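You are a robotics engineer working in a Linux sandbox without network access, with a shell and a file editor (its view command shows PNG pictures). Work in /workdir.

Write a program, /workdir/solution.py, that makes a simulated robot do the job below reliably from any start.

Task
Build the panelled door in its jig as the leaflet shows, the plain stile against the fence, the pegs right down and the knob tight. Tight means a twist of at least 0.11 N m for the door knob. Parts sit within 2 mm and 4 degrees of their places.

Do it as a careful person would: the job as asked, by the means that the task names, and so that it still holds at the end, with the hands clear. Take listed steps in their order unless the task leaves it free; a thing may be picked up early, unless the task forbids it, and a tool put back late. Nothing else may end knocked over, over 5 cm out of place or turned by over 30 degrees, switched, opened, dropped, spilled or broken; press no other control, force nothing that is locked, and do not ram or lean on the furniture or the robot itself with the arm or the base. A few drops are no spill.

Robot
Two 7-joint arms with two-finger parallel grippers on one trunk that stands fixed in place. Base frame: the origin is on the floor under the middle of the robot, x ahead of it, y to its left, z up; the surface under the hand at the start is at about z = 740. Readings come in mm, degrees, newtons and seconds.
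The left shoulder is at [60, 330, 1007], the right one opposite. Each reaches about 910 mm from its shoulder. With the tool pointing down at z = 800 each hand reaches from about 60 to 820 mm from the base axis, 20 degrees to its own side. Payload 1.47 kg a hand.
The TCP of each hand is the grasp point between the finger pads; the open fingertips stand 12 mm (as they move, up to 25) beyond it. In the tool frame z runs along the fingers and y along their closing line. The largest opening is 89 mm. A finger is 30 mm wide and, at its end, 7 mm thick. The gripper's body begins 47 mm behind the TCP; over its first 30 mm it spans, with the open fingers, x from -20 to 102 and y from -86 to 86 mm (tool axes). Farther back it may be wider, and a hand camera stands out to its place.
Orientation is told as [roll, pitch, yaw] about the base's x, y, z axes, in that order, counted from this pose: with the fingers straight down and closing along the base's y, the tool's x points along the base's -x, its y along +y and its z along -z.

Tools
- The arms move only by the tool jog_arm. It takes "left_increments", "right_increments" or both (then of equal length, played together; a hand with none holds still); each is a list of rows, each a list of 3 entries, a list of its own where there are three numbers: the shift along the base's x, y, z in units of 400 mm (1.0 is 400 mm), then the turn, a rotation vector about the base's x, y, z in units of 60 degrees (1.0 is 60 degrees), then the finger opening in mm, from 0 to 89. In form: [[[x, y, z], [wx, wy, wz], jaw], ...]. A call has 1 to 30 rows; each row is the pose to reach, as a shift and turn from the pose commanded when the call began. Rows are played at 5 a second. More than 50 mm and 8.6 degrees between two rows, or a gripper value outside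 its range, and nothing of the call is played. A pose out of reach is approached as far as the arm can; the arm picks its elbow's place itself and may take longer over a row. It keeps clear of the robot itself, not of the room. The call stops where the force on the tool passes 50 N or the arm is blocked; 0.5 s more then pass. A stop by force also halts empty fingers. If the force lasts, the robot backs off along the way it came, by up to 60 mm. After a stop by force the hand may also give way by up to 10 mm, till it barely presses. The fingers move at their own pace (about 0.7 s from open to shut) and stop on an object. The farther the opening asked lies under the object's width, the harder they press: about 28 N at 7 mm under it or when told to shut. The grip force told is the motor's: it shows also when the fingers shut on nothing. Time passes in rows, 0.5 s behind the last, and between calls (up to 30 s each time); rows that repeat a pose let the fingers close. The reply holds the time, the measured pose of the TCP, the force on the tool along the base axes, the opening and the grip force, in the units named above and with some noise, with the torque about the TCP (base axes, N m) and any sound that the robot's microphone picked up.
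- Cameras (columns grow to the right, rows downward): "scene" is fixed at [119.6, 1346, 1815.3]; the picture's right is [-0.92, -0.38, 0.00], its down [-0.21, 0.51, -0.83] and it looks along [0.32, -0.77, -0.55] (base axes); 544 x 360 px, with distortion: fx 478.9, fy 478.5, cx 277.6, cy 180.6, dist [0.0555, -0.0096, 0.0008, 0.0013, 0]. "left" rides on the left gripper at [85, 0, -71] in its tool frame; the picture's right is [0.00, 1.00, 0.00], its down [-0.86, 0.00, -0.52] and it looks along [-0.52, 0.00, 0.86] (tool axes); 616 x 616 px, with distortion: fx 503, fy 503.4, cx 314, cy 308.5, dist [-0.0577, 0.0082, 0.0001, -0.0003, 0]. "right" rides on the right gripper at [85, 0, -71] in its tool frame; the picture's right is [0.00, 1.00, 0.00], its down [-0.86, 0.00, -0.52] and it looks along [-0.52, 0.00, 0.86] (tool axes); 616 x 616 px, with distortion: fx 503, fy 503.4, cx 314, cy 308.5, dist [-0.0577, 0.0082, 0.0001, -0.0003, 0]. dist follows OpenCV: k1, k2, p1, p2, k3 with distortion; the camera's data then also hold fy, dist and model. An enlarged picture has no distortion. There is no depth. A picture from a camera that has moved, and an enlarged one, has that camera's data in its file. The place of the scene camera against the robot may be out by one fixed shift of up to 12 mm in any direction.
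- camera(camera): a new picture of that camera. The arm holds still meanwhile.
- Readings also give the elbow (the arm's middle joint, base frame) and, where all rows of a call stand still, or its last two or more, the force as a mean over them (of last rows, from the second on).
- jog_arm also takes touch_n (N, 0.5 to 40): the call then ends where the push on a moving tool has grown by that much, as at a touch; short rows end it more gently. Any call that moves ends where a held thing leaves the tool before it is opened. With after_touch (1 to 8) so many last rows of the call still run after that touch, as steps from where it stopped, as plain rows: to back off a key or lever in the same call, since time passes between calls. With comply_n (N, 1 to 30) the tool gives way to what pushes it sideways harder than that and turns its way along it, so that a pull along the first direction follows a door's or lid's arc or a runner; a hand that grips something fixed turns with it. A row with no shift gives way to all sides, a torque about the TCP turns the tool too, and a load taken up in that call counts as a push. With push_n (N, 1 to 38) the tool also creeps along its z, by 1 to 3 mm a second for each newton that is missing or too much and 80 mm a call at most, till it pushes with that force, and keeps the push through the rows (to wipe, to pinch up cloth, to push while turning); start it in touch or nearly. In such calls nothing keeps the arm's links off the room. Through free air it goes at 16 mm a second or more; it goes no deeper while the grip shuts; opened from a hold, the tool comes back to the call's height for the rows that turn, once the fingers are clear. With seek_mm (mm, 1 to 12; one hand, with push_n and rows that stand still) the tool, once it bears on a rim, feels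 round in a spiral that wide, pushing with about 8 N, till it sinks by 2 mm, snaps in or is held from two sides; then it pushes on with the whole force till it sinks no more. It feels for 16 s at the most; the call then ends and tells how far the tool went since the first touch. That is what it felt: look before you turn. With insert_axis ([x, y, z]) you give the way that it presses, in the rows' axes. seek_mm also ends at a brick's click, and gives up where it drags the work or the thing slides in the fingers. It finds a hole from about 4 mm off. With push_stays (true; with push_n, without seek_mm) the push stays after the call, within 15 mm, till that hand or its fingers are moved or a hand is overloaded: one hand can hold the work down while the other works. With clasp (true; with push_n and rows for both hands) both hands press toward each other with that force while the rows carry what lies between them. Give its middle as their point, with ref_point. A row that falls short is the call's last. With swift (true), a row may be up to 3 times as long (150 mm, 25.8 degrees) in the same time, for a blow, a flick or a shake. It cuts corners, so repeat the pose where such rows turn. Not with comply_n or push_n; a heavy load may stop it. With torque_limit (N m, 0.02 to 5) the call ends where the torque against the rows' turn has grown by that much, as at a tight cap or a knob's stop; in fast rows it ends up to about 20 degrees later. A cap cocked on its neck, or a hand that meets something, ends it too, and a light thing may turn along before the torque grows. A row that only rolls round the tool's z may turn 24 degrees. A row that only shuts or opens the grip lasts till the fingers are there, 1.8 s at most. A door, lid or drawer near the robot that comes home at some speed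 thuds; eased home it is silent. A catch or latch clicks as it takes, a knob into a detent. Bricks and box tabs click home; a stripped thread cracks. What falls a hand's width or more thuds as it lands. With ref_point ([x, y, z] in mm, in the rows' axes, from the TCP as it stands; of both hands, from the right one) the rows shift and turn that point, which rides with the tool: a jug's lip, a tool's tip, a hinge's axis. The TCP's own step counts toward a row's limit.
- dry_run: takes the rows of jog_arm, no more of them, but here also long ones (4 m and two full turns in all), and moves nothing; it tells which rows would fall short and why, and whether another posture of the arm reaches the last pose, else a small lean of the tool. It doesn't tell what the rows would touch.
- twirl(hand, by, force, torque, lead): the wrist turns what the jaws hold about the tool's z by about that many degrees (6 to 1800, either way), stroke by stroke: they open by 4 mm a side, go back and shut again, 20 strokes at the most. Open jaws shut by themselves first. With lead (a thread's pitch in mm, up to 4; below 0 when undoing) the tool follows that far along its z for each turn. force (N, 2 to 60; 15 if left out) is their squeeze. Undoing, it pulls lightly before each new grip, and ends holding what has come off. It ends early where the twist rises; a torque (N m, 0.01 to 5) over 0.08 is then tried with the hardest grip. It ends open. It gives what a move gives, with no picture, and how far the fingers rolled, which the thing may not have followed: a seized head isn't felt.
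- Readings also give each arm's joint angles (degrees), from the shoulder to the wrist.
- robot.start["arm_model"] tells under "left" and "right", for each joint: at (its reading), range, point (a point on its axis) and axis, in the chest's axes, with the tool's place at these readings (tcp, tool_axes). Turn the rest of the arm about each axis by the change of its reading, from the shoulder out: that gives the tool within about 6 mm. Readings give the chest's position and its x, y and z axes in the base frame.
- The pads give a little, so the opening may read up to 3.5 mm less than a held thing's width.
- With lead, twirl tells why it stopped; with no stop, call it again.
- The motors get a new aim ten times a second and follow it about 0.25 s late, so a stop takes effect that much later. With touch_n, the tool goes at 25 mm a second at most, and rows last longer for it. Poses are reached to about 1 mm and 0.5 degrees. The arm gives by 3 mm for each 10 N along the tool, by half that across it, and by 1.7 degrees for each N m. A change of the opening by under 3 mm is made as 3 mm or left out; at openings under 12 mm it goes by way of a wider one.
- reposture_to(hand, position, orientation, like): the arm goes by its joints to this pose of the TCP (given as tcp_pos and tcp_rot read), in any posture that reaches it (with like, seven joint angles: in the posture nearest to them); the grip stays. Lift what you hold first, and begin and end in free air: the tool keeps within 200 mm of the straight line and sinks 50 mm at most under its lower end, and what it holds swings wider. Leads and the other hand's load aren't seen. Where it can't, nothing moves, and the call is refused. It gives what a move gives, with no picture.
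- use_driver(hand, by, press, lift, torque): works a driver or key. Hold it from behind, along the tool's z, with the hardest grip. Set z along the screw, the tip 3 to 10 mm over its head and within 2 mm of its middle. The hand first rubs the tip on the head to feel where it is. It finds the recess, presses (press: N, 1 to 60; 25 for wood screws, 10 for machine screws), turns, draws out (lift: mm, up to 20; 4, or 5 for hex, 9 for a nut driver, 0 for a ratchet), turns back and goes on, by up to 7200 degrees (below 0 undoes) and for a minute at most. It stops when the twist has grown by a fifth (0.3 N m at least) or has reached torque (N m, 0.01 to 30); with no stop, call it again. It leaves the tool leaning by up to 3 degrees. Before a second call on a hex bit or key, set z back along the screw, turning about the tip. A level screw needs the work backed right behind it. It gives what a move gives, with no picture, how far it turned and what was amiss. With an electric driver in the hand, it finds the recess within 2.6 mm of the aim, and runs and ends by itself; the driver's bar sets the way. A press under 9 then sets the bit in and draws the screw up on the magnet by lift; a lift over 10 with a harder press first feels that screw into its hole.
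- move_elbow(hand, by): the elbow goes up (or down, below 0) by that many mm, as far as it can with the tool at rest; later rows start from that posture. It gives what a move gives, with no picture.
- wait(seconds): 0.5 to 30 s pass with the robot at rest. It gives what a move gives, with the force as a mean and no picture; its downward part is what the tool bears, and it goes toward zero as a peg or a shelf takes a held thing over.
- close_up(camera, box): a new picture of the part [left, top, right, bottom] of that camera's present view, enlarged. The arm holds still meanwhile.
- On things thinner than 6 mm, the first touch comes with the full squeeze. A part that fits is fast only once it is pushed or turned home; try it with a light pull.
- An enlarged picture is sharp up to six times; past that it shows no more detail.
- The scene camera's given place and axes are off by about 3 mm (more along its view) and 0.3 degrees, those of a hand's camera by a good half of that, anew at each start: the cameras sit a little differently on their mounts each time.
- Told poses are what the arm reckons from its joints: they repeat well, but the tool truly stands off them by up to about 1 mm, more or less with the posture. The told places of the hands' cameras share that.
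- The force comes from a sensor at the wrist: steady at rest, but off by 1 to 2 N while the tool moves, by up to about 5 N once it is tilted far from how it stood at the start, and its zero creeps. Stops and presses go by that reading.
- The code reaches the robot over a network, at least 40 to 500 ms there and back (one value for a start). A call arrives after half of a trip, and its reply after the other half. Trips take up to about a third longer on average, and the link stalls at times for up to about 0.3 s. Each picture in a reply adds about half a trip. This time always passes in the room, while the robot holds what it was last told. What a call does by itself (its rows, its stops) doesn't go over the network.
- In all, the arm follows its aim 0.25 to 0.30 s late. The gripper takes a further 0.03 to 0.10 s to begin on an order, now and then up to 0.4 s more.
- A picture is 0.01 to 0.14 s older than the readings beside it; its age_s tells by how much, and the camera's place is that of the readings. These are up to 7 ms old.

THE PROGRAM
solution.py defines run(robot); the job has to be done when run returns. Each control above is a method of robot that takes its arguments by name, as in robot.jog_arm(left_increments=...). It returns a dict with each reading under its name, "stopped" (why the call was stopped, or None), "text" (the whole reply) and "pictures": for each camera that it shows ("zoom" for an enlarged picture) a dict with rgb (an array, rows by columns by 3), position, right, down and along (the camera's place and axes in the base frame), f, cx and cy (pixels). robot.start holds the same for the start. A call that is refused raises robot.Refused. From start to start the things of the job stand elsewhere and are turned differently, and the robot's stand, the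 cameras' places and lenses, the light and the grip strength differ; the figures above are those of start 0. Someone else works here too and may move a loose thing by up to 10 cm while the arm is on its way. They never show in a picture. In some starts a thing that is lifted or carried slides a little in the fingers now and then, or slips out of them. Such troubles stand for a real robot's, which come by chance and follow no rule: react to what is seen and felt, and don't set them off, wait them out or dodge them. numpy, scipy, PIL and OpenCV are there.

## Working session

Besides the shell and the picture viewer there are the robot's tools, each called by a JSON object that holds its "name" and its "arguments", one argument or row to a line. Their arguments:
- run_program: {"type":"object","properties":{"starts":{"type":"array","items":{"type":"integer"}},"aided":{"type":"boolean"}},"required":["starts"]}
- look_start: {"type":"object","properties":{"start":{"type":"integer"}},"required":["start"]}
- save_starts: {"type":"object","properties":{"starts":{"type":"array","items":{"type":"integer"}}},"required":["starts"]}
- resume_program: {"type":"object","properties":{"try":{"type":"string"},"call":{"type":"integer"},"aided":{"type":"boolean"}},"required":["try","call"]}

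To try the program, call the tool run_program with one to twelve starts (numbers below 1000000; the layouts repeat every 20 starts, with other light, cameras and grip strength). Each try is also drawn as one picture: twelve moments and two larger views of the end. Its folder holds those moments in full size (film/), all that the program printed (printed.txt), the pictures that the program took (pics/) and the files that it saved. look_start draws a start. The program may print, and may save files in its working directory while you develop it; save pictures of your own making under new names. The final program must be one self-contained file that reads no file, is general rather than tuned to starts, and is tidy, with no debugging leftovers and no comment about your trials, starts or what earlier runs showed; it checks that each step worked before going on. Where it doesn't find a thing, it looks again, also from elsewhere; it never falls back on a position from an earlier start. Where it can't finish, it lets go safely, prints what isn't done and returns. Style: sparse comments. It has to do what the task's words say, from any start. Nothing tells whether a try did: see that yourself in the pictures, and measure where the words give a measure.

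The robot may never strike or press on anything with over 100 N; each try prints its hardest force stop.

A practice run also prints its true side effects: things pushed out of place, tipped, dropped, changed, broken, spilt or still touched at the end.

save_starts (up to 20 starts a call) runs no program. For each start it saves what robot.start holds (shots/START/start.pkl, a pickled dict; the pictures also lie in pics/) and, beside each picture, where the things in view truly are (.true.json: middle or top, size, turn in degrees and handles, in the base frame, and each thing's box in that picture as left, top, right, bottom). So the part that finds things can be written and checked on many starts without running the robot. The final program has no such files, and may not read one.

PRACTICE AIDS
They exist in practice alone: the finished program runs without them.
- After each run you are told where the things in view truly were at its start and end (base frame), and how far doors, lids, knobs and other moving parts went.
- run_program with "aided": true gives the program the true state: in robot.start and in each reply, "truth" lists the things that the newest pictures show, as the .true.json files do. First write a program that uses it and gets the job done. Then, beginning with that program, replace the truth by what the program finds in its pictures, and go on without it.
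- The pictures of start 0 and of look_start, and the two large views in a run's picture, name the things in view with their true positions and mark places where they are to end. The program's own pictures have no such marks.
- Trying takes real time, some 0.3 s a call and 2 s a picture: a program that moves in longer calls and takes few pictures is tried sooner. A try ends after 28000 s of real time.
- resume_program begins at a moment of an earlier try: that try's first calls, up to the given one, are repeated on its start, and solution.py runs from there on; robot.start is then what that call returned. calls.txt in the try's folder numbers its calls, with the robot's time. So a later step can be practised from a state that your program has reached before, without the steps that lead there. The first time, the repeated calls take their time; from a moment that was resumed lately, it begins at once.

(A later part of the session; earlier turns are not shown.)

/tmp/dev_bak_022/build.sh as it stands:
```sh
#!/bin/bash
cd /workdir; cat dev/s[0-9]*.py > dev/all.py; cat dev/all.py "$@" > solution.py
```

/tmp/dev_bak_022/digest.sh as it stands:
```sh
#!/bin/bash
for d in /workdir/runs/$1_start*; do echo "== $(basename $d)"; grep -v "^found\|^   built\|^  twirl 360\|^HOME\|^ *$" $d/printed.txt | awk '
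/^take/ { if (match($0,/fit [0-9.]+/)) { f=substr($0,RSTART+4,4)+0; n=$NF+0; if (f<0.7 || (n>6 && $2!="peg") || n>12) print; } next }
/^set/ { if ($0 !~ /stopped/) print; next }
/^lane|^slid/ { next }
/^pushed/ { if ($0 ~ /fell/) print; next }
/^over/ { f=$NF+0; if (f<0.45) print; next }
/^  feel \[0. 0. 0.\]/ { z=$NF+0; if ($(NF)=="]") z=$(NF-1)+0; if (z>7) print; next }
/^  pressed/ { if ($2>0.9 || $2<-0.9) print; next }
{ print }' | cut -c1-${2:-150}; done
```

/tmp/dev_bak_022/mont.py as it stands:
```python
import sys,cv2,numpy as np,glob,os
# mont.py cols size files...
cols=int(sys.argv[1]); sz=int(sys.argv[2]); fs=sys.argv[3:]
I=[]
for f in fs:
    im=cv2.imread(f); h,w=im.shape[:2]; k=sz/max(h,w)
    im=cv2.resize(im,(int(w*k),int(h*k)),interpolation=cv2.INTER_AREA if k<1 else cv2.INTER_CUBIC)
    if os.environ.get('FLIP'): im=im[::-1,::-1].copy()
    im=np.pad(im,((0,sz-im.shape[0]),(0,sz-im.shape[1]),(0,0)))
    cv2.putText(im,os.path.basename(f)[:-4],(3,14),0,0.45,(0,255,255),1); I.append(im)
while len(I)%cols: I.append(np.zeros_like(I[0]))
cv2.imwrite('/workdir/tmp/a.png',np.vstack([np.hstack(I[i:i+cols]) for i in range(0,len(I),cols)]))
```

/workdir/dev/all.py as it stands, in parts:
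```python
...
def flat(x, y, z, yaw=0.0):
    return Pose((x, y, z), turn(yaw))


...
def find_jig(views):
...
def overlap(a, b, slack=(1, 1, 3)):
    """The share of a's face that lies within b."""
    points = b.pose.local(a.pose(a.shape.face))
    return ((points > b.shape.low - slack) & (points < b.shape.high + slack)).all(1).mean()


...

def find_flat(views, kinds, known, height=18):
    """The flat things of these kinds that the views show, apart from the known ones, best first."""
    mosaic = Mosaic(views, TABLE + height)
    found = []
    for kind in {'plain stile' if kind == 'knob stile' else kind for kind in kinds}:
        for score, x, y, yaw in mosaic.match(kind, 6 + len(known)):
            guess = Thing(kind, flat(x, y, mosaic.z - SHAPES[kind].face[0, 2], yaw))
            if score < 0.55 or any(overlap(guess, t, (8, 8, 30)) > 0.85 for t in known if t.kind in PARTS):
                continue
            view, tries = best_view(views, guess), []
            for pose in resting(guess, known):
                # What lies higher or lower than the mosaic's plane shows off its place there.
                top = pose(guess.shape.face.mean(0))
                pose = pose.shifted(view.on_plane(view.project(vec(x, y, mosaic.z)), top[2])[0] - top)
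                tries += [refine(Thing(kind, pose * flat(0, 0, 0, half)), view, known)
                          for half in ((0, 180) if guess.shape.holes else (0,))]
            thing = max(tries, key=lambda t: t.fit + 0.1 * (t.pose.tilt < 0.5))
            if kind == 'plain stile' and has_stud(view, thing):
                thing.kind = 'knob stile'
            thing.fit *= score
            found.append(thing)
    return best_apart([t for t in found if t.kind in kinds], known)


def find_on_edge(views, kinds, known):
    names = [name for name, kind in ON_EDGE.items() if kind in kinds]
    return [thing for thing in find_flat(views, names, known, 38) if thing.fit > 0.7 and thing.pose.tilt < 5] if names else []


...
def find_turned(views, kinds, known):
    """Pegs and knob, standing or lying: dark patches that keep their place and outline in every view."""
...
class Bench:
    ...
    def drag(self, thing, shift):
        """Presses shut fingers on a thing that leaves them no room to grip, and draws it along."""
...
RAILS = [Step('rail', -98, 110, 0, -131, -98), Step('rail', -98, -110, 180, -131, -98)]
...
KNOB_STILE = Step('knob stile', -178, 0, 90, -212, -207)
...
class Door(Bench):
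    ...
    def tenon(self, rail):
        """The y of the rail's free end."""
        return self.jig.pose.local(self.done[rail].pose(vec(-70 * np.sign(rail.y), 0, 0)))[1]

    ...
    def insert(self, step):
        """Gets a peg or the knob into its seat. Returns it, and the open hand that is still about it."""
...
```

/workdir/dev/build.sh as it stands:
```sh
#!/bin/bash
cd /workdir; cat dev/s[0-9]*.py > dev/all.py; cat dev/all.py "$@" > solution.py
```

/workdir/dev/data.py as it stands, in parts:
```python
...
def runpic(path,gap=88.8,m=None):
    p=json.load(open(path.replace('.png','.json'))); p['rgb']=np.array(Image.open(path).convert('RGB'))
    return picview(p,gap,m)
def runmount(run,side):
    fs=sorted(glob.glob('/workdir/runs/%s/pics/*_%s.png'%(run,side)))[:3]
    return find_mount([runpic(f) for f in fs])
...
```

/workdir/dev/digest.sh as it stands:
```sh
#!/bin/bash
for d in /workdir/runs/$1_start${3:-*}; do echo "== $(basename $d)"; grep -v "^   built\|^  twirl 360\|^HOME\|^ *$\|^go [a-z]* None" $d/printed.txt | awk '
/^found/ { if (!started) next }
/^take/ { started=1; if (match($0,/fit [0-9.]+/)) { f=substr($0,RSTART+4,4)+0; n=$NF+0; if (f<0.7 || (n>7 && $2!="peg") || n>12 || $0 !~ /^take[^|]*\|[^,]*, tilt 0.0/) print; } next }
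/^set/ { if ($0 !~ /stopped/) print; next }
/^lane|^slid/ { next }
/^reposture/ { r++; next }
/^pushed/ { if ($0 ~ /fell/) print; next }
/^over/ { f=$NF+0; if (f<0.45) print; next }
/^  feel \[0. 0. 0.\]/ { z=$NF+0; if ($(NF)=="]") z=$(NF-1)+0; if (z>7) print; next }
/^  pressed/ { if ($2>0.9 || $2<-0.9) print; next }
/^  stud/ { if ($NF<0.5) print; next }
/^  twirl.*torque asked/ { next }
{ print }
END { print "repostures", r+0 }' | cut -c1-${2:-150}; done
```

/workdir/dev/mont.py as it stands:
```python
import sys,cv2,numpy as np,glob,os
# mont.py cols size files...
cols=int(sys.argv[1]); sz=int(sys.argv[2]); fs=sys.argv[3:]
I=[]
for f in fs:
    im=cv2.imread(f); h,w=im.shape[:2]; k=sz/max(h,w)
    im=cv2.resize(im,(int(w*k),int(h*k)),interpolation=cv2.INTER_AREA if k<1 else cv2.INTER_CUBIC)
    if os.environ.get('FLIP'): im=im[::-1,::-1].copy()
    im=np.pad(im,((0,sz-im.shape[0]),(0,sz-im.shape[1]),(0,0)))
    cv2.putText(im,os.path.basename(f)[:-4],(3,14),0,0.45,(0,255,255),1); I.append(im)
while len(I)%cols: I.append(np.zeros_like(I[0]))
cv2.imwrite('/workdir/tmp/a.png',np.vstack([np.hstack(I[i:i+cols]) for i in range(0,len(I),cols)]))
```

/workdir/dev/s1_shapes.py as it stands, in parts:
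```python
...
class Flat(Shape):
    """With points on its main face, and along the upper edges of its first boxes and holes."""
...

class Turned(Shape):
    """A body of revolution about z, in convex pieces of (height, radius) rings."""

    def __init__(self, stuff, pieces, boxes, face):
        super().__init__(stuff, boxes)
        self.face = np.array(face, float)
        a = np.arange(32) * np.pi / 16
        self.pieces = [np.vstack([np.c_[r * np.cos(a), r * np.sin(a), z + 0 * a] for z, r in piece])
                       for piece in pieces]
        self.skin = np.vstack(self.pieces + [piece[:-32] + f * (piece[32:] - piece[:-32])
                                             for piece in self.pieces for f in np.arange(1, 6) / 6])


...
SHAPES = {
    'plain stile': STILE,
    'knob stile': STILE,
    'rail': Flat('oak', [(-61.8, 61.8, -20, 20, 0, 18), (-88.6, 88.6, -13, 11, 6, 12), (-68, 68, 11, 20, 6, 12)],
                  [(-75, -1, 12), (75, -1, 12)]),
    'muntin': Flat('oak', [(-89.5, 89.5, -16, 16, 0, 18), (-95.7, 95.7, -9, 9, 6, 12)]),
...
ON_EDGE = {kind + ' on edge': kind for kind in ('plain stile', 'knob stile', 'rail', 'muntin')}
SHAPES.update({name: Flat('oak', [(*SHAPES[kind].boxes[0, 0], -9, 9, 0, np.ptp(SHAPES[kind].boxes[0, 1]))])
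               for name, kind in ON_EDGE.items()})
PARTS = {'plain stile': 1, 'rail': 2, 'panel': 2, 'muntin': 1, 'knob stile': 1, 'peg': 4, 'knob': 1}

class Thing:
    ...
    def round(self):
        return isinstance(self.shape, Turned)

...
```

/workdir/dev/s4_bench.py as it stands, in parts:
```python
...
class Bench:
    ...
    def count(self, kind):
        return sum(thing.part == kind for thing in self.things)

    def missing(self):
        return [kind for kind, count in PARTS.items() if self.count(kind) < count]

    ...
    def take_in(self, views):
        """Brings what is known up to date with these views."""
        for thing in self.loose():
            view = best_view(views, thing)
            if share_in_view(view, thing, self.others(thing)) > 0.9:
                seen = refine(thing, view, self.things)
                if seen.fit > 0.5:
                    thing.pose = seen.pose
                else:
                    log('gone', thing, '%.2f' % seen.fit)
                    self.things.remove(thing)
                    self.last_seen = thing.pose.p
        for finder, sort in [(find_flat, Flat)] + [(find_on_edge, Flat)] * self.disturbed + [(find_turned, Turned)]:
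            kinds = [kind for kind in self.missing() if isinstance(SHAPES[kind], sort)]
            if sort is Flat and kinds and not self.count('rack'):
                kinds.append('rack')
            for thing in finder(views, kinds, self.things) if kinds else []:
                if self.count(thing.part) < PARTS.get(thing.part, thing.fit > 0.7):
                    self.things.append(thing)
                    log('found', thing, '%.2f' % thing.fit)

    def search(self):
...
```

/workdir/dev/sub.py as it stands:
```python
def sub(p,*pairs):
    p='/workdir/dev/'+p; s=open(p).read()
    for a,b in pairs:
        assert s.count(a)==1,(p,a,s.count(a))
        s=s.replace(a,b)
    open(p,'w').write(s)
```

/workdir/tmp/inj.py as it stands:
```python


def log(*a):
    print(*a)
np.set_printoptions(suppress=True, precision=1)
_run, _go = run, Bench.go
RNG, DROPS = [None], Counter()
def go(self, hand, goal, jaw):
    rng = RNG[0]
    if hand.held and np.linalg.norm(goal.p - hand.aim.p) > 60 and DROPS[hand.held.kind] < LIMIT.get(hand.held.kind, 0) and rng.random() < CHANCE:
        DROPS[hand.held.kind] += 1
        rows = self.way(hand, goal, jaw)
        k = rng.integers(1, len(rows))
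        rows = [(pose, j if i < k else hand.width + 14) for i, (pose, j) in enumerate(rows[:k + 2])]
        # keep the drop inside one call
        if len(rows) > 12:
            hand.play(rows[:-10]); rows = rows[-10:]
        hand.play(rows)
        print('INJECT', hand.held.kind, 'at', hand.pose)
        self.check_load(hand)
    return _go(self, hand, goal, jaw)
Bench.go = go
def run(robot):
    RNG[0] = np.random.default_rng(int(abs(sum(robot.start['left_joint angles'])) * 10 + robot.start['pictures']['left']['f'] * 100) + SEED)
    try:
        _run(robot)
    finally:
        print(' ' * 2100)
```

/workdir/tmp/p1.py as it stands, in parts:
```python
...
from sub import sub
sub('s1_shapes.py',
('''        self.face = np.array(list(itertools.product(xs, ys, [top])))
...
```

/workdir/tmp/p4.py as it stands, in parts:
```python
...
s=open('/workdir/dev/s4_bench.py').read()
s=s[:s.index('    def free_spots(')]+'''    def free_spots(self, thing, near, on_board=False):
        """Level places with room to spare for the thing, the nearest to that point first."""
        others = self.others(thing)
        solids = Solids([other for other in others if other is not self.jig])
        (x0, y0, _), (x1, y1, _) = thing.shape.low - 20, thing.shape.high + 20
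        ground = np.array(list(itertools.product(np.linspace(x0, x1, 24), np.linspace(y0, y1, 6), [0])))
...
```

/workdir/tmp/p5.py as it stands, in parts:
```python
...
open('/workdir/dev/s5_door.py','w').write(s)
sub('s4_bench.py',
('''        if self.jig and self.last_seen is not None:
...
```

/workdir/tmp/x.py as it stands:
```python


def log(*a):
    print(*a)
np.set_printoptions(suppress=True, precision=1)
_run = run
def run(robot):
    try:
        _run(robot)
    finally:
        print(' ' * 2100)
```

{"name": "run_program", "arguments": {
  "starts": [2,19,6]
}}

```text
start 2: the program crashed; ended at 333 s after 156 calls; force stops 0; side effects: none; picture: runs/027_start2/film.png
truly, at the start (base frame, mm): plain stile middle [620.0, 257.0, 749.0], turned -179.0 degrees; knob stile middle [578.0, -153.0, 755.0], turned -6.0 degrees; muntin middle [659.0, -420.0, 749.0], turned 179.0 degrees; door rail middle [613.0, 352.0, 749.0], turned 81.0 degrees; door panel middle [687.0, 480.0, 748.0], turned 166.0 degrees; door rail middle [654.0, -234.0, 749.0], turned -92.0 degrees; door panel middle [640.0, -316.0, 748.0], turned 0.0 degrees; walnut peg middle [556.0, 537.0, 760.0], turned -125.0 degrees; walnut peg middle [480.0, 420.0, 764.0], turned -90.0 degrees; walnut peg middle [480.0, 380.0, 764.0], turned -90.0 degrees; walnut peg middle [480.0, 340.0, 764.0], turned -90.0 degrees; door knob middle [490.0, -267.0, 754.0], turned 59.0 degrees
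truly, at the end (base frame, mm): plain stile middle [620.0, 257.0, 749.0], turned -179.0 degrees; knob stile middle [577.0, -152.0, 755.0], turned -6.0 degrees; muntin middle [546.0, 51.0, 761.0], turned -91.0 degrees; door rail middle [614.0, 353.0, 749.0], turned 81.0 degrees; door panel middle [687.0, 480.0, 748.0], turned 166.0 degrees; door rail middle [587.0, 55.0, 761.0], turned -4.0 degrees; door panel middle [640.0, -316.0, 748.0], turned 0.0 degrees; walnut peg middle [556.0, 537.0, 760.0], turned -125.0 degrees; walnut peg middle [480.0, 380.0, 764.0], turned -90.0 degrees; walnut peg middle [480.0, 340.0, 764.0], turned -90.0 degrees; door knob middle [490.0, -267.0, 754.0], turned 59.0 degrees
3.9, -430.3, 1175.6 | yaw 180.0, tilt 31.2) [-134.4, 70.2, 151.9, 131.1, -40.8, 84.6, 21.1]
go left None (400.0, 480.0, 1040.0 | yaw 150.0, tilt 0.0) [-118.7, 55.3, 124.4, 122.0, -43.1, 95.4, -13.2]
go right None (363.9, -110.3, 1175.6 | yaw 180.0, tilt 31.2) [-101.8, 38.3, 162.7, 122.6, -38.9, 80.7, 65.1]
go right None (400.0, -480.0, 1040.0 | yaw -150.0, tilt 0.0) [-106.9, 69.4, 126.0, 120.1, -52.5, 107.5, -4.1]
go left None (683.9, 529.7, 1175.6 | yaw 180.0, tilt 31.2) [-74.2, 43.3, 90.5, 73.6, -47.2, 71.2, 4.9]
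go left None (683.9, 209.7, 1175.6 | yaw 180.0, tilt 31.2) [-47.1, 30.4, 84.4, 80.7, -48.3, 69.3, 36.0]
go right None (683.9, -430.3, 1175.6 | yaw 180.0, tilt 31.2) [-69.8, 51.4, 105.2, 80.4, -63.7, 78.6, 21.4]
go left None (400.0, 480.0, 1040.0 | yaw 150.0, tilt 0.0) [-114.6, 60.2, 124.5, 121.3, -46.3, 99.2, -10.1]
go right None (683.9, -110.3, 1175.6 | yaw 180.0, tilt 31.2) [-26.4, 42.4, 88.7, 69.7, -67.1, 82.8, 47.2]
EDGE rail (654.0, -233.7, 740.0 | yaw 178.2, tilt 0.0) groove z -0.9 0.712604385432718
go right None (654.0, -233.7, 828.0 | yaw 178.2, tilt 0.0) [-40.2, 65.6, 75.8, 89.0, -64.7, 77.7, 44.8]
take rail (654.0, -233.7, 740.0 | yaw 178.2, tilt 0.0) right fit 0.93 [ 0.3 -0.3 -0. ] (0.0, 0.0, 33.0 | yaw -0.0, tilt 0.0) 50 0.0
go right None (542.2, 49.9, 832.3 | yaw -90.1, tilt 63.0) [-4.3, 49.4, 61.4, 120.8, -126.8, 76.2, 38.3]
go right None (536.9, 3.6, 1132.6 | yaw -120.0, tilt 26.2) [-36.8, 53.2, 108.2, 92.2, -53.9, 76.9, 5.8]
go right None (400.0, -480.0, 1040.0 | yaw -150.0, tilt 0.0) [-103.3, 73.9, 127.4, 119.5, -55.2, 111.9, -1.4]
go left None (484.0, 3.9, 1125.1 | yaw 30.0, tilt 4.2) [-13.7, 44.6, 93.0, 67.8, -43.0, 107.7, -86.6]
found muntin (545.9, 51.6, 752.0 | yaw 89.0, tilt 0.0) 0.93
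found rail (586.9, 55.0, 752.0 | yaw -93.7, tilt 0.0) 0.82
Traceback (most recent call last):
  File "solution.py", line 1833, in run
    door.carry(door.plan(part, upright(kind, home)))
    ~~~~~~~~~~^^^^^^^^^^^^^^^^^^^^^^^^^^^^^^^^^^^^^^
  File "solution.py", line 1297, in carry
    self.take(plan)
    ~~~~~~~~~^^^^^^
  File "solution.py", line 1303, in take
    self.travel(hand, (thing.pose * grip.pose).raised(HOVER), OPEN)
                                    ^^^^^^^^^
AttributeError: 'NoneType' object has no attribute 'pose'

start 19: the program ran to its end; ended at 426 s after 176 calls; force stops 0; side effects: none; picture: runs/027_start19/film.png
truly, at the start (base frame, mm): plain stile middle [604.0, 254.0, 749.0], turned -8.0 degrees; knob stile middle [595.0, -156.0, 755.0], turned -2.0 degrees; muntin middle [560.0, -467.0, 749.0], turned 5.0 degrees; door rail middle [620.0, 335.0, 749.0], turned 90.0 degrees; door panel middle [671.0, 456.0, 748.0], turned 160.0 degrees; door rail middle [589.0, -231.0, 749.0], turned 83.0 degrees; door panel middle [573.0, -328.0, 748.0], turned -4.0 degrees; walnut peg middle [449.0, 519.0, 760.0], turned -62.0 degrees; walnut peg middle [485.0, 456.0, 745.0], turned 38.0 degrees; walnut peg middle [367.0, 264.0, 760.0], turned 23.0 degrees; door knob middle [412.0, -160.0, 754.0], turned -160.0 degrees; leaflet middle [867.0, -43.0, 873.0], turned -87.0 degrees
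truly, at the end (base frame, mm): plain stile middle [605.0, 256.0, 749.0], turned -8.0 degrees; knob stile middle [596.0, -156.0, 755.0], turned 178.0 degrees; muntin middle [560.0, -466.0, 749.0], turned 5.0 degrees; door rail middle [622.0, 336.0, 749.0], turned 90.0 degrees; door panel middle [671.0, 456.0, 748.0], turned 160.0 degrees; door rail middle [588.0, -231.0, 749.0], turned 83.0 degrees; door panel middle [573.0, -328.0, 748.0], turned -4.0 degrees; walnut peg middle [449.0, 519.0, 760.0], turned -62.0 degrees; walnut peg middle [485.0, 456.0, 745.0], turned 38.0 degrees; walnut peg middle [367.0, 264.0, 760.0], turned 23.0 degrees
, 39.5, 20.2]
set rail stopped in r [-0.4 -0.2  0.1] [ 0.4  0.4 -0.2]
go left None (400.0, 480.0, 1040.0 | yaw 150.0, tilt 0.0) [-128.8, 44.7, 126.2, 123.1, -34.6, 87.8, -21.3]
go right None (400.0, -480.0, 1040.0 | yaw -150.0, tilt 0.0) [-11.5, -21.1, -10.6, 125.5, -3.4, 75.5, -50.4]
reposture right [-11.5, -21.1, -10.6, 125.5, -3.4, 75.5, -50.4] [-128.7, 45.4, 126.2, 123.4, -34.9, 87.8, -21.2]

start 6: the program ran to its end; ended at 347 s after 166 calls; force stops 0; side effects: none; picture: runs/027_start6/film.png
truly, at the start (base frame, mm): plain stile middle [478.0, 208.0, 749.0], turned -4.0 degrees; knob stile middle [490.0, -178.0, 755.0], turned 179.0 degrees; muntin middle [654.0, -495.0, 749.0], turned 178.0 degrees; door rail middle [570.0, 308.0, 749.0], turned 109.0 degrees; door panel middle [601.0, 473.0, 748.0], turned 80.0 degrees; door rail middle [521.0, -288.0, 749.0], turned -86.0 degrees; door panel middle [500.0, -369.0, 748.0], turned -2.0 degrees; walnut peg middle [481.0, 528.0, 760.0], turned -83.0 degrees; walnut peg middle [526.0, 475.0, 760.0], turned -114.0 degrees; walnut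 peg middle [380.0, 330.0, 764.0], turned -90.0 degrees; walnut peg middle [380.0, 290.0, 764.0], turned -90.0 degrees; door knob middle [466.0, -229.0, 754.0], turned -177.0 degrees; leaflet middle [802.0, -61.0, 873.0], turned -97.0 degrees
truly, at the end (base frame, mm): plain stile middle [476.0, 3.0, 761.0], turned 89.0 degrees; knob stile middle [490.0, -178.0, 755.0], turned 179.0 degrees; muntin middle [640.0, -459.0, 749.0], turned -173.0 degrees; door rail middle [469.0, 5.0, 797.0], turned -172.0 degrees; door panel middle [601.0, 473.0, 748.0], turned 80.0 degrees; door rail middle [480.0, 1.0, 779.0], turned -1.0 degrees; door panel middle [500.0, -369.0, 748.0], turned -2.0 degrees; walnut peg middle [481.0, 528.0, 760.0], turned -83.0 degrees; walnut peg middle [380.0, 330.0, 764.0], turned -90.0 degrees; walnut peg middle [380.0, 290.0, 764.0], turned -90.0 degrees; door knob middle [466.0, -229.0, 754.0], turned -177.0 degrees
0, 1040.0 | yaw 150.0, tilt 0.0) [-97.2, 81.2, 130.3, 118.6, -59.5, 119.0, 3.0]
go right None (683.9, -98.4, 1055.6 | yaw 180.0, tilt 31.2) [-30.7, 67.1, 104.7, 88.0, -94.4, 89.2, 60.0]
go left None (400.0, 480.0, 1040.0 | yaw 150.0, tilt 0.0) [-97.1, 81.1, 130.3, 118.5, -59.5, 119.1, 3.0]
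go right None (400.0, -480.0, 1040.0 | yaw -150.0, tilt 0.0) [-91.0, 87.6, 133.9, 117.8, -63.4, 126.4, 6.6]
```

```bash
cd /workdir; for s in 2 19 6; do echo == $s; awk '/^EDGE/{s=1} s' runs/027_start$s/printed.txt | grep -v "^go\|^ *$\|^repost\|^take\|^set\|drawn aside" | sed 's/([0-9., -]*| yaw [0-9.-]*, tilt 0.0)//g' | cut -c1-170; done
```

```text
== 2
EDGE plain stile  groove z 0.9 1.0794856662672068
found plain stile  0.95
EDGE knob stile  groove z 0.9 0.031129259488611227
found knob stile  0.90
EDGE rail  groove z -0.9 0.7669110444768374
found rail  0.90
EDGE muntin  groove z -0.9 0.7310521688773451
EDGE rail  groove z -0.9 0.712604385432718
found muntin  0.93
found rail  0.82
Traceback (most recent call last):
  File "solution.py", line 1833, in run
    door.carry(door.plan(part, upright(kind, home)))
    ~~~~~~~~~~^^^^^^^^^^^^^^^^^^^^^^^^^^^^^^^^^^^^^^
  File "solution.py", line 1297, in carry
    self.take(plan)
    ~~~~~~~~~^^^^^^
  File "solution.py", line 1303, in take
    self.travel(hand, (thing.pose * grip.pose).raised(HOVER), OPEN)
                                    ^^^^^^^^^
AttributeError: 'NoneType' object has no attribute 'pose'
== 19
EDGE knob stile  groove z -0.9 1.1655255815609529
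SHORT right [  3.5  42.9 -13.5] [-4.4 -2.8  4.6] [-78.7, 53.7, 111.1, 109.7, 125.9, -94.6, -175.5] , 1.0]]
found knob stile on edge  0.89
topple knob stile on edge  knob stile on edge  1.00
  side 1 0.13 62.9
  side -1 0.69 67.5
drag knob stile on edge  [28.   1.4  0. ] stopped in [28.   1.2 -0.6] [ 0.4 -0.6  1.5]
found knob stile  0.98
EDGE plain stile  groove z -0.9 0.5109037455109174
found plain stile on edge  0.98
topple plain stile on edge  plain stile on edge  1.00
  side 1 0.12 52.4
  side -1 0.18 54.6
drag plain stile on edge  [28.   0.1 -0. ] stopped in [28.6 -0.6  0.1] [0.7 0.1 1.9]
found plain stile  0.95
EDGE muntin  groove z 0.9 0.07875078624635318
found muntin  0.93
EDGE rail  groove z -0.9 1.497853774003791
found rail  0.92
EDGE rail  groove z 0.9 1.3342238394523487
found rail  0.85
== 6
EDGE knob stile  groove z -0.9 0.1623354883177914
came down (493.8, -179.1, 776.7 | yaw -0.7, tilt 0.3) 
Trying again the knob stile was in the way of the fingers
EDGE muntin  groove z -0.9 0.6092420063038186
Trying again the muntin is no longer between the fingers
EDGE plain stile  groove z 0.9 0.4975001906787658
found knob stile  1.00
found plain stile  0.99
found muntin  0.76
Trying again the plain stile is no longer between the fingers
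EDGE rail  groove z -0.9 0.7310521688773451
found plain stile  0.68
EDGE rail  groove z 0.9 0.738308820703548
found peg  1.00
```

```bash
cd /workdir; grep -n "camera" runs/027_start2/calls.txt | sed -n 17,26p | cut -c1-60; grep -n "EDGE\|found" runs/027_start2/printed.txt | cut -c1-60 | tail -12; ls runs/027_start2/pics/*.png | xargs -n1 basename | tr '\n' ' '; echo; ls runs/027_start6/pics/*.png | xargs -n1 basename | tr '\n' ' '
```

```text
94:94 205.1 s camera
107:107 231.8 s camera
110:110 239.4 s camera
113:113 247.2 s camera
115:115 249.9 s camera
117:117 252.1 s camera
120:120 257.3 s camera
123:123 266.5 s camera
125:125 269.1 s camera
127:127 271.3 s camera
21:found knob (490.2, -265.7, 740.0 | yaw 0.0, tilt 0.0) 0.8
22:found peg (480.1, 420.5, 744.0 | yaw 0.0, tilt 0.0) 0.88
23:EDGE plain stile (619.7, 257.4, 740.0 | yaw -179.2, tilt 
30:found plain stile (566.2, 50.1, 752.0 | yaw 90.7, tilt 0.
35:EDGE knob stile (576.9, -152.6, 740.0 | yaw -6.1, tilt 0.
46:found knob stile (582.4, 47.7, 752.0 | yaw 84.7, tilt 0.0
52:EDGE rail (612.8, 352.5, 740.0 | yaw -9.4, tilt 0.0) groo
60:found rail (557.2, 50.1, 752.0 | yaw -90.0, tilt 0.0) 0.9
65:EDGE muntin (659.1, -419.6, 740.0 | yaw 179.0, tilt 0.0) 
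91:EDGE rail (654.0, -233.7, 740.0 | yaw 178.2, tilt 0.0) gr
98:found muntin (545.9, 51.6, 752.0 | yaw 89.0, tilt 0.0) 0.
99:found rail (586.9, 55.0, 752.0 | yaw -93.7, tilt 0.0) 0.8
000_left.png 000_right.png 000_scene.png 011_left.png 013_left.png 016_right.png 020_right.png 024_left.png 038_left.png 041_left.png 043_left.png 057_right.png 073_right.png 077_left.png 081_right.png 091_left.png 105_left.png 108_left.png 110_left.png 119_right.png 134_right.png 138_left.png 141_left.png 143_left.png 146_right.png 149_right.png 153_left.png 155_left.png 157_right.png 160_right.png 164_left.png 166_left.png 168_right.png 171_right.png 174_right.png 186_right.png 189_left.png 
000_left.png 000_right.png 000_scene.png 011_left.png 013_left.png 016_right.png 020_right.png 023_left.png 027_left.png 029_right.png 033_right.png 036_left.png 040_left.png 042_right.png 046_right.png 052_left.png 061_right.png 070_right.png 083_right.png 085_right.png 089_left.png 098_right.png 111_right.png 114_right.png 117_left.png 120_left.png 122_right.png 125_right.png 128_left.png 131_left.png 133_right.png 137_right.png 139_left.png 142_left.png 145_right.png 148_right.png 151_left.png 163_left.png 165_left.png 168_left.png 170_left.png 172_right.png 175_right.png 179_left.png 181_left.png 183_right.png 186_right.png 190_left.png 192_left.png 194_right.png 197_right.png 
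```

```bash
cd /workdir; P=runs/027_start2/pics; Q=runs/027_start6/pics; python dev/mont.py 3 400 $P/134_right.png $P/138_left.png $P/141_left.png $Q/111_right.png $Q/114_right.png $Q/163_left.png
```

```text
(no output)
```

View /workdir/tmp/a.png

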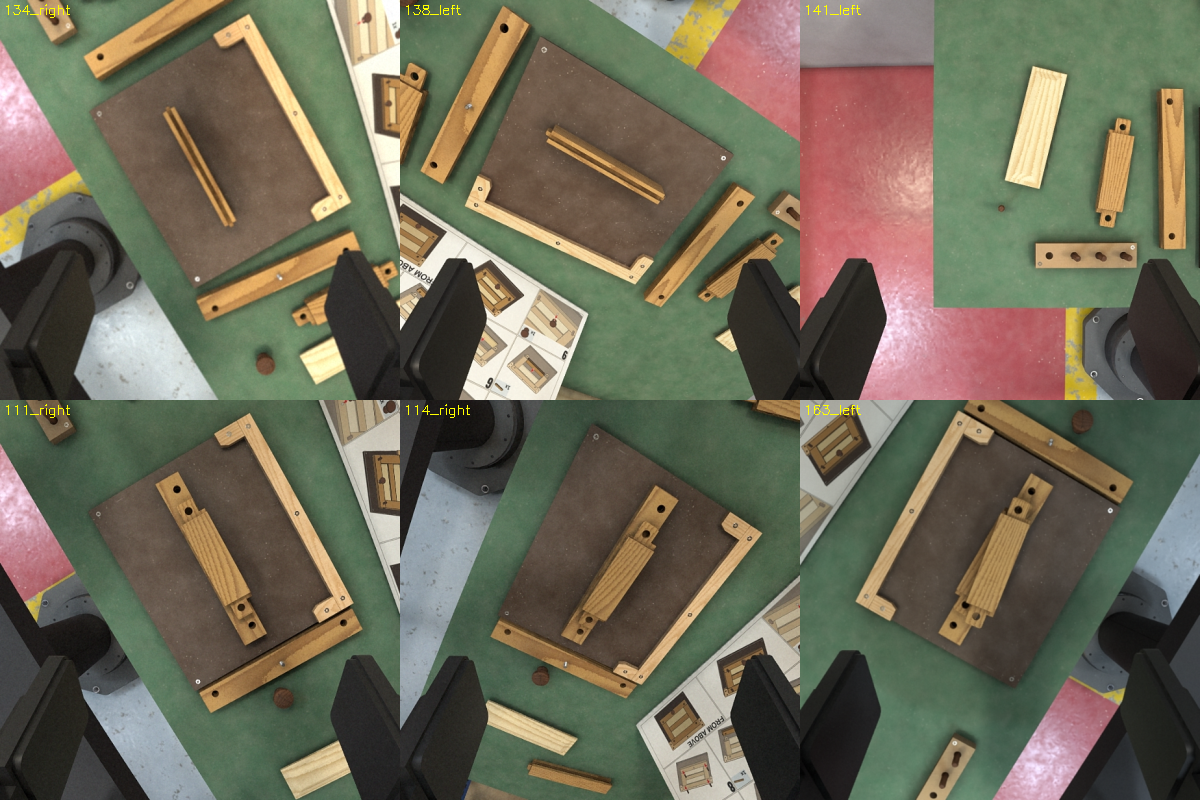

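```bash
cd /workdir; cat > tmp/t.py <<'EOF'
import sys; sys.path.insert(0,'dev')
from sub import sub
sub('s1_shapes.py',
("""SHAPES.update({name: Flat('oak', [(*SHAPES[kind].boxes[0, 0], -9, 9, 0, np.ptp(SHAPES[kind].boxes[0, 1]))])
               for name, kind in ON_EDGE.items()})
""","""SHAPES.update({name: OnEdge(SHAPES[kind]) for name, kind in ON_EDGE.items()})
"""),
("""class Turned(Shape):""","""class OnEdge(Flat):
    \"\"\"A flat part on its narrow side. The points on its face keep out of the dark groove.\"\"\"

    def __init__(self, shape):
        super().__init__(shape.stuff, [(*shape.boxes[0, 0], -9, 9, 0, np.ptp(shape.boxes[0, 1]))])
        self.face[:, 1] = np.resize((-6, 6, 6, -6, -6, 6), len(self.face))


class Turned(Shape):"""))
sub('s4_bench.py',
("""        for finder, sort in [(find_flat, Flat)] + [(find_on_edge, Flat)] * self.disturbed + [(find_turned, Turned)]:
            kinds = [kind for kind in self.missing() if isinstance(SHAPES[kind], sort)]
            if sort is Flat and kinds and not self.count('rack'):
                kinds.append('rack')
            for thing in finder(views, kinds, self.things) if kinds else []:
                if self.count(thing.part) < PARTS.get(thing.part, thing.fit > 0.7):
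                    self.things.append(thing)
                    log('found', thing, '%.2f' % thing.fit)
""","""        flats, turned = ([kind for kind in self.missing() if isinstance(SHAPES[kind], sort)] for sort in (Flat, Turned))
        if flats:
            found = find_flat(views, flats + ['rack'] * (not self.count('rack')), self.things)
            self.note(found + (find_on_edge(views, flats, self.things) if self.disturbed else []))
        if turned:
            self.note(find_turned(views, turned, self.things))

    def note(self, found):
        for thing in sorted(found, key=lambda one: -one.fit):
            if self.count(thing.part) < PARTS.get(thing.part, thing.fit > 0.7):
                self.things.append(thing)
                log('found', thing, '%.2f' % thing.fit)
"""))
EOF
python tmp/t.py; dev/build.sh tmp/x.py; cat > tmp/t2.py <<'EOF'
from data import *
def test(run,names,kinds,knownkinds,extra=lambda jig:[]):
    m={s:runmount(run,s) for s in ('left','right')}
    V=[runpic('/workdir/runs/%s/pics/%s.png'%(run,n),m=m[n.split('_')[1]]) for n in names]
    jig=find_jig(V); known=[jig] if jig else []
    known+=extra(jig)
    known+=[t for t in find_flat(V,knownkinds,known) if t.fit>0.8]
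    print(run,names,[k.kind for k in known])
    for x in find_flat(V,kinds,known)[:2]+find_flat(V,[k+' on edge' for k in kinds],known,38)[:2]: print('   ',x,round(x.fit,2))
test('027_start2',['134_right','138_left'],['muntin'],['plain stile','knob stile','rail'])
test('027_start2',['143_left'],['muntin'],['plain stile','knob stile','rail'])
test('027_start6',['111_right','114_right'],['rail'],['knob stile'],lambda jig:[Thing('plain stile',flat(476,3,752,89))])
test('027_start6',['114_right'],['muntin'],['knob stile'],lambda jig:[Thing('plain stile',flat(476,3,752,89))])
test('025_start1',['032_right','035_right'],['plain stile'],['rail'])
EOF
dev/py tmp/t2.py
```

```text
027_start2 ['134_right', '138_left'] ['jig', 'plain stile', 'knob stile']
    muntin on edge (555.0, 51.1, 752.0 | yaw 88.7, tilt 0.0) 0.88
027_start2 ['143_left'] ['jig', 'plain stile', 'rail']
    muntin on edge (556.1, 51.2, 752.0 | yaw 88.7, tilt 0.0) 0.94
027_start6 ['111_right', '114_right'] ['jig', 'plain stile', 'knob stile']
027_start6 ['114_right'] ['jig', 'plain stile', 'knob stile']
    muntin (639.2, -463.4, 740.0 | yaw 7.5, tilt 0.0) 0.76
025_start1 ['032_right', '035_right'] ['jig', 'rail']
    plain stile on edge (453.3, 103.0, 740.0 | yaw 5.1, tilt 0.0) 0.99
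```

```bash
cd /workdir; cat > tmp/t2.py <<'EOF'
from data import *
import all as A, inspect
src=inspect.getsource(A.find_flat).replace("or any(overlap(guess, t, (8, 8, 30)) > 0.85 for t in known if t.kind in PARTS)","").replace("thing.fit *= score","print('      ',thing,'%.2f %.2f'%(thing.fit,score), max([overlap(guess,t,(8,8,30)) for t in known if t.kind in PARTS]+[0])) if VERB else 0; thing.fit *= score").replace("def find_flat","def ff")
A.VERB=True
exec(src,A.__dict__)
def test(run,names,kinds,knownkinds,extra=lambda jig:[]):
    m={s:runmount(run,s) for s in ('left','right')}
    V=[runpic('/workdir/runs/%s/pics/%s.png'%(run,n),m=m[n.split('_')[1]]) for n in names]
    jig=find_jig(V); known=[jig] if jig else []
    known+=extra(jig)
    known+=[t for t in find_flat(V,knownkinds,known) if t.fit>0.8]
    print(run,names,[k.kind for k in known])
    for x in A.ff(V,kinds,known)[:3]: print('   ',x,round(x.fit,2))
test('027_start6',['111_right','114_right'],['rail'],['knob stile'],lambda jig:[Thing('plain stile',flat(476,3,752,89))])
test('027_start2',['143_left'],['muntin'],['plain stile','knob stile','rail'])
EOF
dev/py tmp/t2.py
```

```text
027_start6 ['111_right', '114_right'] ['jig', 'plain stile', 'knob stile']
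       rail (479.3, -5.3, 770.0 | yaw 88.8, tilt 0.0) 0.51 0.82 1.0
       rail (551.3, -170.4, 758.0 | yaw -0.7, tilt 0.0) 0.48 0.63 1.0
       rail (424.9, -168.8, 758.0 | yaw 179.3, tilt 0.0) 0.32 0.60 1.0
       rail (477.0, -61.3, 770.0 | yaw 86.6, tilt 0.0) 0.33 0.60 1.0
       rail (526.6, -170.1, 758.0 | yaw 179.3, tilt 0.0) 0.43 0.59 1.0
       rail (474.0, 74.5, 770.0 | yaw 96.5, tilt 0.0) 0.17 0.59 1.0
       rail (450.5, -169.1, 758.0 | yaw 179.3, tilt 0.0) 0.31 0.58 1.0
027_start2 ['143_left'] ['jig', 'plain stile', 'rail']
       muntin (609.0, 352.2, 758.0 | yaw 170.5, tilt 0.0) 0.43 0.67 1.0
       muntin (655.1, 258.1, 758.0 | yaw 0.6, tilt 0.0) 0.73 0.66 1.0
       muntin (583.3, 257.3, 758.0 | yaw 0.7, tilt 0.0) 0.73 0.65 1.0
       muntin (606.8, 257.6, 758.0 | yaw 0.7, tilt 0.0) 0.68 0.59 1.0
       muntin (630.6, 257.9, 758.0 | yaw 0.7, tilt 0.0) 0.65 0.59 1.0
    muntin (655.1, 258.1, 758.0 | yaw 0.6, tilt 0.0) 0.48
```

```bash
cd /workdir; cat > tmp/cfg.py <<'EOF'

LIMIT = {'peg': 4, 'knob': 3, 'rail': 1, 'muntin': 1, 'panel': 1, 'plain stile': 1, 'knob stile': 1}
CHANCE, SEED = 0.7, 2
_lane, _adv, FLAG = Door.lane, Door.advance_part, {}
def lane(self, step):
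    return _lane(self, step) + (1.3 * RNG[0].choice((1, -1)) if step.kind == 'muntin' else 0)
def adv(self, step):
    if step is KNOB_STILE and not FLAG:
        FLAG[1] = rail = RAILS[RNG[0].integers(2)]
        print('SPLAY', rail.y)
        self.drag(self.done[rail], 3.0 * np.sign(rail.y) * self.jig.pose.R[:, 1])
    if step is KNOB_STILE:
        print('tenons', ['%.1f' % self.tenon(r) for r in RAILS])
    return _adv(self, step)
Door.lane, Door.advance_part = lane, adv
EOF
dev/build.sh tmp/cfg.py tmp/inj.py; sed -i 's|^/^pushed/ { if ($0 ~ /fell/) print; next }|/^pushed/ { if ($2=="rail" \|\| $(NF-4)+0>2) print; next }|' dev/digest.sh
```

```text
(no output)
```

{"name": "run_program", "arguments": {
  "starts": [5,8,10,11]
}}

```text
start 5: the program ran to its end; ended at 1238 s after 482 calls; force stops 0; side effects: none; picture: runs/028_start5/film.png
truly, at the start (base frame, mm): plain stile middle [545.0, 264.0, 749.0], turned -1.0 degrees; knob stile middle [437.0, -171.0, 755.0], turned -177.0 degrees; muntin middle [601.0, -394.0, 749.0], turned -3.0 degrees; door rail middle [526.0, 343.0, 749.0], turned 93.0 degrees; door panel middle [581.0, 443.0, 748.0], turned 16.0 degrees; door rail middle [515.0, -234.0, 749.0], turned -92.0 degrees; door panel middle [522.0, -316.0, 748.0], turned 2.0 degrees; walnut peg middle [428.0, 556.0, 760.0], turned -162.0 degrees; walnut peg middle [380.0, 420.0, 764.0], turned -90.0 degrees; walnut peg middle [380.0, 380.0, 764.0], turned -90.0 degrees; walnut peg middle [380.0, 340.0, 764.0], turned -90.0 degrees; door knob middle [319.0, -318.0, 754.0], turned 156.0 degrees; leaflet middle [818.0, 2.0, 873.0], turned -82.0 degrees
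truly, at the end (base frame, mm): plain stile middle [585.0, 50.0, 761.0], turned -90.0 degrees; knob stile middle [426.0, 50.0, 767.0], turned 90.0 degrees; muntin middle [505.0, 50.0, 761.0], turned 90.0 degrees; door rail middle [505.0, 160.0, 761.0], turned 90.0 degrees; door panel middle [467.0, 50.0, 760.0], turned -90.0 degrees; door rail middle [505.0, -60.0, 761.0], turned -90.0 degrees; door panel middle [544.0, 50.0, 760.0], turned 90.0 degrees; walnut peg middle [430.0, -59.0, 772.0], turned 124.0 degrees; walnut peg middle [580.0, -59.0, 772.0], turned -147.0 degrees; walnut peg middle [430.0, 159.0, 772.0], turned -146.0 degrees; walnut peg middle [580.0, 159.0, 772.0], turned -124.0 degrees; door knob middle [424.0, 50.0, 784.0], turned -173.0 degrees; leaflet middle [818.0, 2.0, 873.0], turned -82.0 degrees
4.5, 18.4, 54.1, 136.4, -26.1, 35.2, 60.1]
pushed knob stile left -0.2 [-14.8   0.1   3.6]
go left None (536.8, 73.5, 999.1 | yaw 30.0, tilt 26.2) [-24.9, 51.7, 77.1, 74.4, -24.5, 96.7, -103.7]
   built plain stile [ 0.3  1.7 -0.1] 0.72
   built rail [ 0.3  0.3 -0.1] 0.99
   built rail [ 0.4  0.  -0.2] 0.95
   built knob stile [ 0.2  0.4 -0.1] 1.00
square [ 0.2  0.4 -0.1  0.2]
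The door is built.

start 8: the program ran to its end; ended at 720 s after 287 calls; force stops 0; side effects: none; picture: runs/028_start8/film.png
truly, at the start (base frame, mm): plain stile middle [528.0, 200.0, 749.0], turned 172.0 degrees; knob stile middle [393.0, -207.0, 755.0], turned 178.0 degrees; muntin middle [368.0, -501.0, 749.0], turned 156.0 degrees; door rail middle [501.0, 278.0, 749.0], turned 88.0 degrees; door panel middle [474.0, 414.0, 748.0], turned -36.0 degrees; door rail middle [503.0, -280.0, 749.0], turned -94.0 degrees; door panel middle [499.0, -355.0, 748.0], turned 0.0 degrees; walnut peg middle [313.0, 454.0, 760.0], turned 109.0 degrees; walnut peg middle [330.0, 370.0, 764.0], turned -90.0 degrees; walnut peg middle [330.0, 330.0, 764.0], turned -90.0 degrees; walnut peg middle [330.0, 290.0, 764.0], turned -90.0 degrees; door knob middle [365.0, -365.0, 754.0], turned 123.0 degrees; leaflet middle [775.0, 47.0, 873.0], turned -90.0 degrees
truly, at the end (base frame, mm): plain stile middle [535.0, 0.0, 761.0], turned -90.0 degrees; knob stile middle [393.0, -207.0, 755.0], turned 178.0 degrees; muntin middle [368.0, -501.0, 749.0], turned 156.0 degrees; door rail middle [455.0, 110.0, 761.0], turned 90.0 degrees; door panel middle [474.0, 414.0, 748.0], turned -36.0 degrees; door rail middle [465.0, -202.0, 770.0], turned -92.0 degrees; door panel middle [499.0, -355.0, 748.0], turned 0.0 degrees; walnut peg middle [313.0, 454.0, 760.0], turned 109.0 degrees; walnut peg middle [330.0, 330.0, 764.0], turned -90.0 degrees; walnut peg middle [330.0, 290.0, 764.0], turned -90.0 degrees; door knob middle [365.0, -365.0, 754.0], turned 123.0 degrees; leaflet middle [775.0, 47.0, 873.0], turned -90.0 degrees
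1.2) [-37.0, 42.5, 93.9, 75.4, -66.1, 81.1, 44.9]
go right None (488.0, -25.9, 999.1 | yaw -30.0, tilt 26.2) [-24.0, 76.5, 107.2, 81.9, -50.9, 105.5, -79.9]
   built plain stile [-0.4 -0.  -0.2] 0.84
   built rail [ 0.4  0.4 -0.2] 0.99
Trying again: no rail is to be seen.
Not finished: no rail is to be seen. Not done: rail, panel, muntin, panel, knob stile, peg, peg, peg, peg, knob, squaring up.

start 10: the program ran to its end; ended at 1575 s after 653 calls; force stops 0; side effects: door knob on the floor; picture: runs/028_start10/film.png
truly, at the start (base frame, mm): plain stile middle [660.0, 153.0, 749.0], turned 3.0 degrees; knob stile middle [614.0, -248.0, 755.0], turned 1.0 degrees; muntin middle [595.0, -545.0, 749.0], turned 142.0 degrees; door rail middle [669.0, 230.0, 749.0], turned 93.0 degrees; door panel middle [659.0, 378.0, 748.0], turned -70.0 degrees; door rail middle [679.0, -324.0, 749.0], turned -82.0 degrees; door panel middle [695.0, -408.0, 748.0], turned -3.0 degrees; walnut peg middle [542.0, 391.0, 760.0], turned -160.0 degrees; walnut peg middle [530.0, 320.0, 764.0], turned -90.0 degrees; walnut peg middle [530.0, 280.0, 764.0], turned -90.0 degrees; walnut peg middle [516.0, 207.0, 760.0], turned 46.0 degrees; door knob middle [516.0, -324.0, 754.0], turned -70.0 degrees
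truly, at the end (base frame, mm): plain stile middle [735.0, -50.0, 761.0], turned -90.0 degrees; knob stile middle [575.0, -51.0, 767.0], turned 90.0 degrees; muntin middle [656.0, -50.0, 761.0], turned -90.0 degrees; door rail middle [655.0, 60.0, 761.0], turned 90.0 degrees; door panel middle [694.0, -50.0, 760.0], turned -90.0 degrees; door rail middle [655.0, -160.0, 761.0], turned -90.0 degrees; door panel middle [617.0, -50.0, 760.0], turned 90.0 degrees; walnut peg middle [730.0, 59.0, 772.0], turned 170.0 degrees; walnut peg middle [581.0, 58.0, 772.0], turned -120.0 degrees; walnut peg middle [581.0, -159.0, 772.0], turned -120.0 degrees; walnut peg middle [730.0, -159.0, 772.0], turned 11.0 degrees; leaflet middle [931.0, 38.0, 873.0], turned -93.0 degrees
6.8, 111.1, 78.5, -82.1, 92.3, 44.4]
go right None (633.5, -51.4, 1004.4 | yaw 180.0, tilt 16.2) [-23.3, 63.6, 96.9, 83.0, -78.8, 91.8, 61.9]
   built plain stile [ 0.1  0.3 -0. ] 0.71
   built rail [0.6 0.1 0.2] 1.00
   built rail [ 0.2 -0.   0.1] 1.00
   built knob stile [ 0.1 -0.5 -0. ] 1.00
Trying again: no knob is to be seen.
Not finished: no knob is to be seen. Not done: knob, squaring up.

start 11: the program ran to its end; ended at 1276 s after 514 calls; force stops 0; side effects: none; picture: runs/028_start11/film.png
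truly, at the start (base frame, mm): plain stile middle [597.0, 270.0, 749.0], turned 2.0 degrees; knob stile middle [604.0, -156.0, 755.0], turned 1.0 degrees; muntin middle [604.0, -420.0, 749.0], turned 87.0 degrees; door rail middle [657.0, 343.0, 749.0], turned 91.0 degrees; door panel middle [692.0, 457.0, 748.0], turned 151.0 degrees; door rail middle [572.0, -249.0, 749.0], turned -95.0 degrees; door panel middle [790.0, -305.0, 748.0], turned -178.0 degrees; walnut peg middle [565.0, 510.0, 760.0], turned 6.0 degrees; walnut peg middle [480.0, 420.0, 764.0], turned -90.0 degrees; walnut peg middle [480.0, 380.0, 764.0], turned -90.0 degrees; walnut peg middle [480.0, 340.0, 764.0], turned -90.0 degrees; door knob middle [439.0, -287.0, 754.0], turned 74.0 degrees
truly, at the end (base frame, mm): plain stile middle [685.0, 50.0, 761.0], turned -90.0 degrees; knob stile middle [526.0, 50.0, 767.0], turned 90.0 degrees; muntin middle [606.0, 51.0, 761.0], turned 90.0 degrees; door rail middle [605.0, -59.0, 761.0], turned -90.0 degrees; door panel middle [644.0, 50.0, 760.0], turned 90.0 degrees; door rail middle [605.0, 161.0, 761.0], turned 90.0 degrees; door panel middle [566.0, 51.0, 760.0], turned -90.0 degrees; walnut peg middle [680.0, 159.0, 772.0], turned -33.0 degrees; walnut peg middle [530.0, -58.0, 772.0], turned 124.0 degrees; walnut peg middle [680.0, -59.0, 772.0], turned -124.0 degrees; walnut peg middle [530.0, 160.0, 772.0], turned -146.0 degrees; door knob middle [524.0, 50.0, 784.0], turned 39.0 degrees; leaflet middle [928.0, 74.0, 873.0], turned -78.0 degrees
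.0, 480.0, 1040.0 | yaw 150.0, tilt 0.0) [-124.6, 48.9, 124.9, 122.5, -37.8, 90.6, -18.3]
go left None (584.2, 50.1, 1004.4 | yaw 180.0, tilt 16.2) [-99.7, -20.5, 122.9, 99.9, 12.0, 54.1, 21.4]
   built plain stile [-0.   1.8 -0. ] 0.75
   built rail [ 2.2  0.9 -0. ] 1.00
   built rail [ 0.1  0.8 -0.1] 1.00
   built knob stile [ 0.4  0.7 -0.1] 1.00
square [ 0.4  0.7 -0.1  0.8]
The door is built.
```

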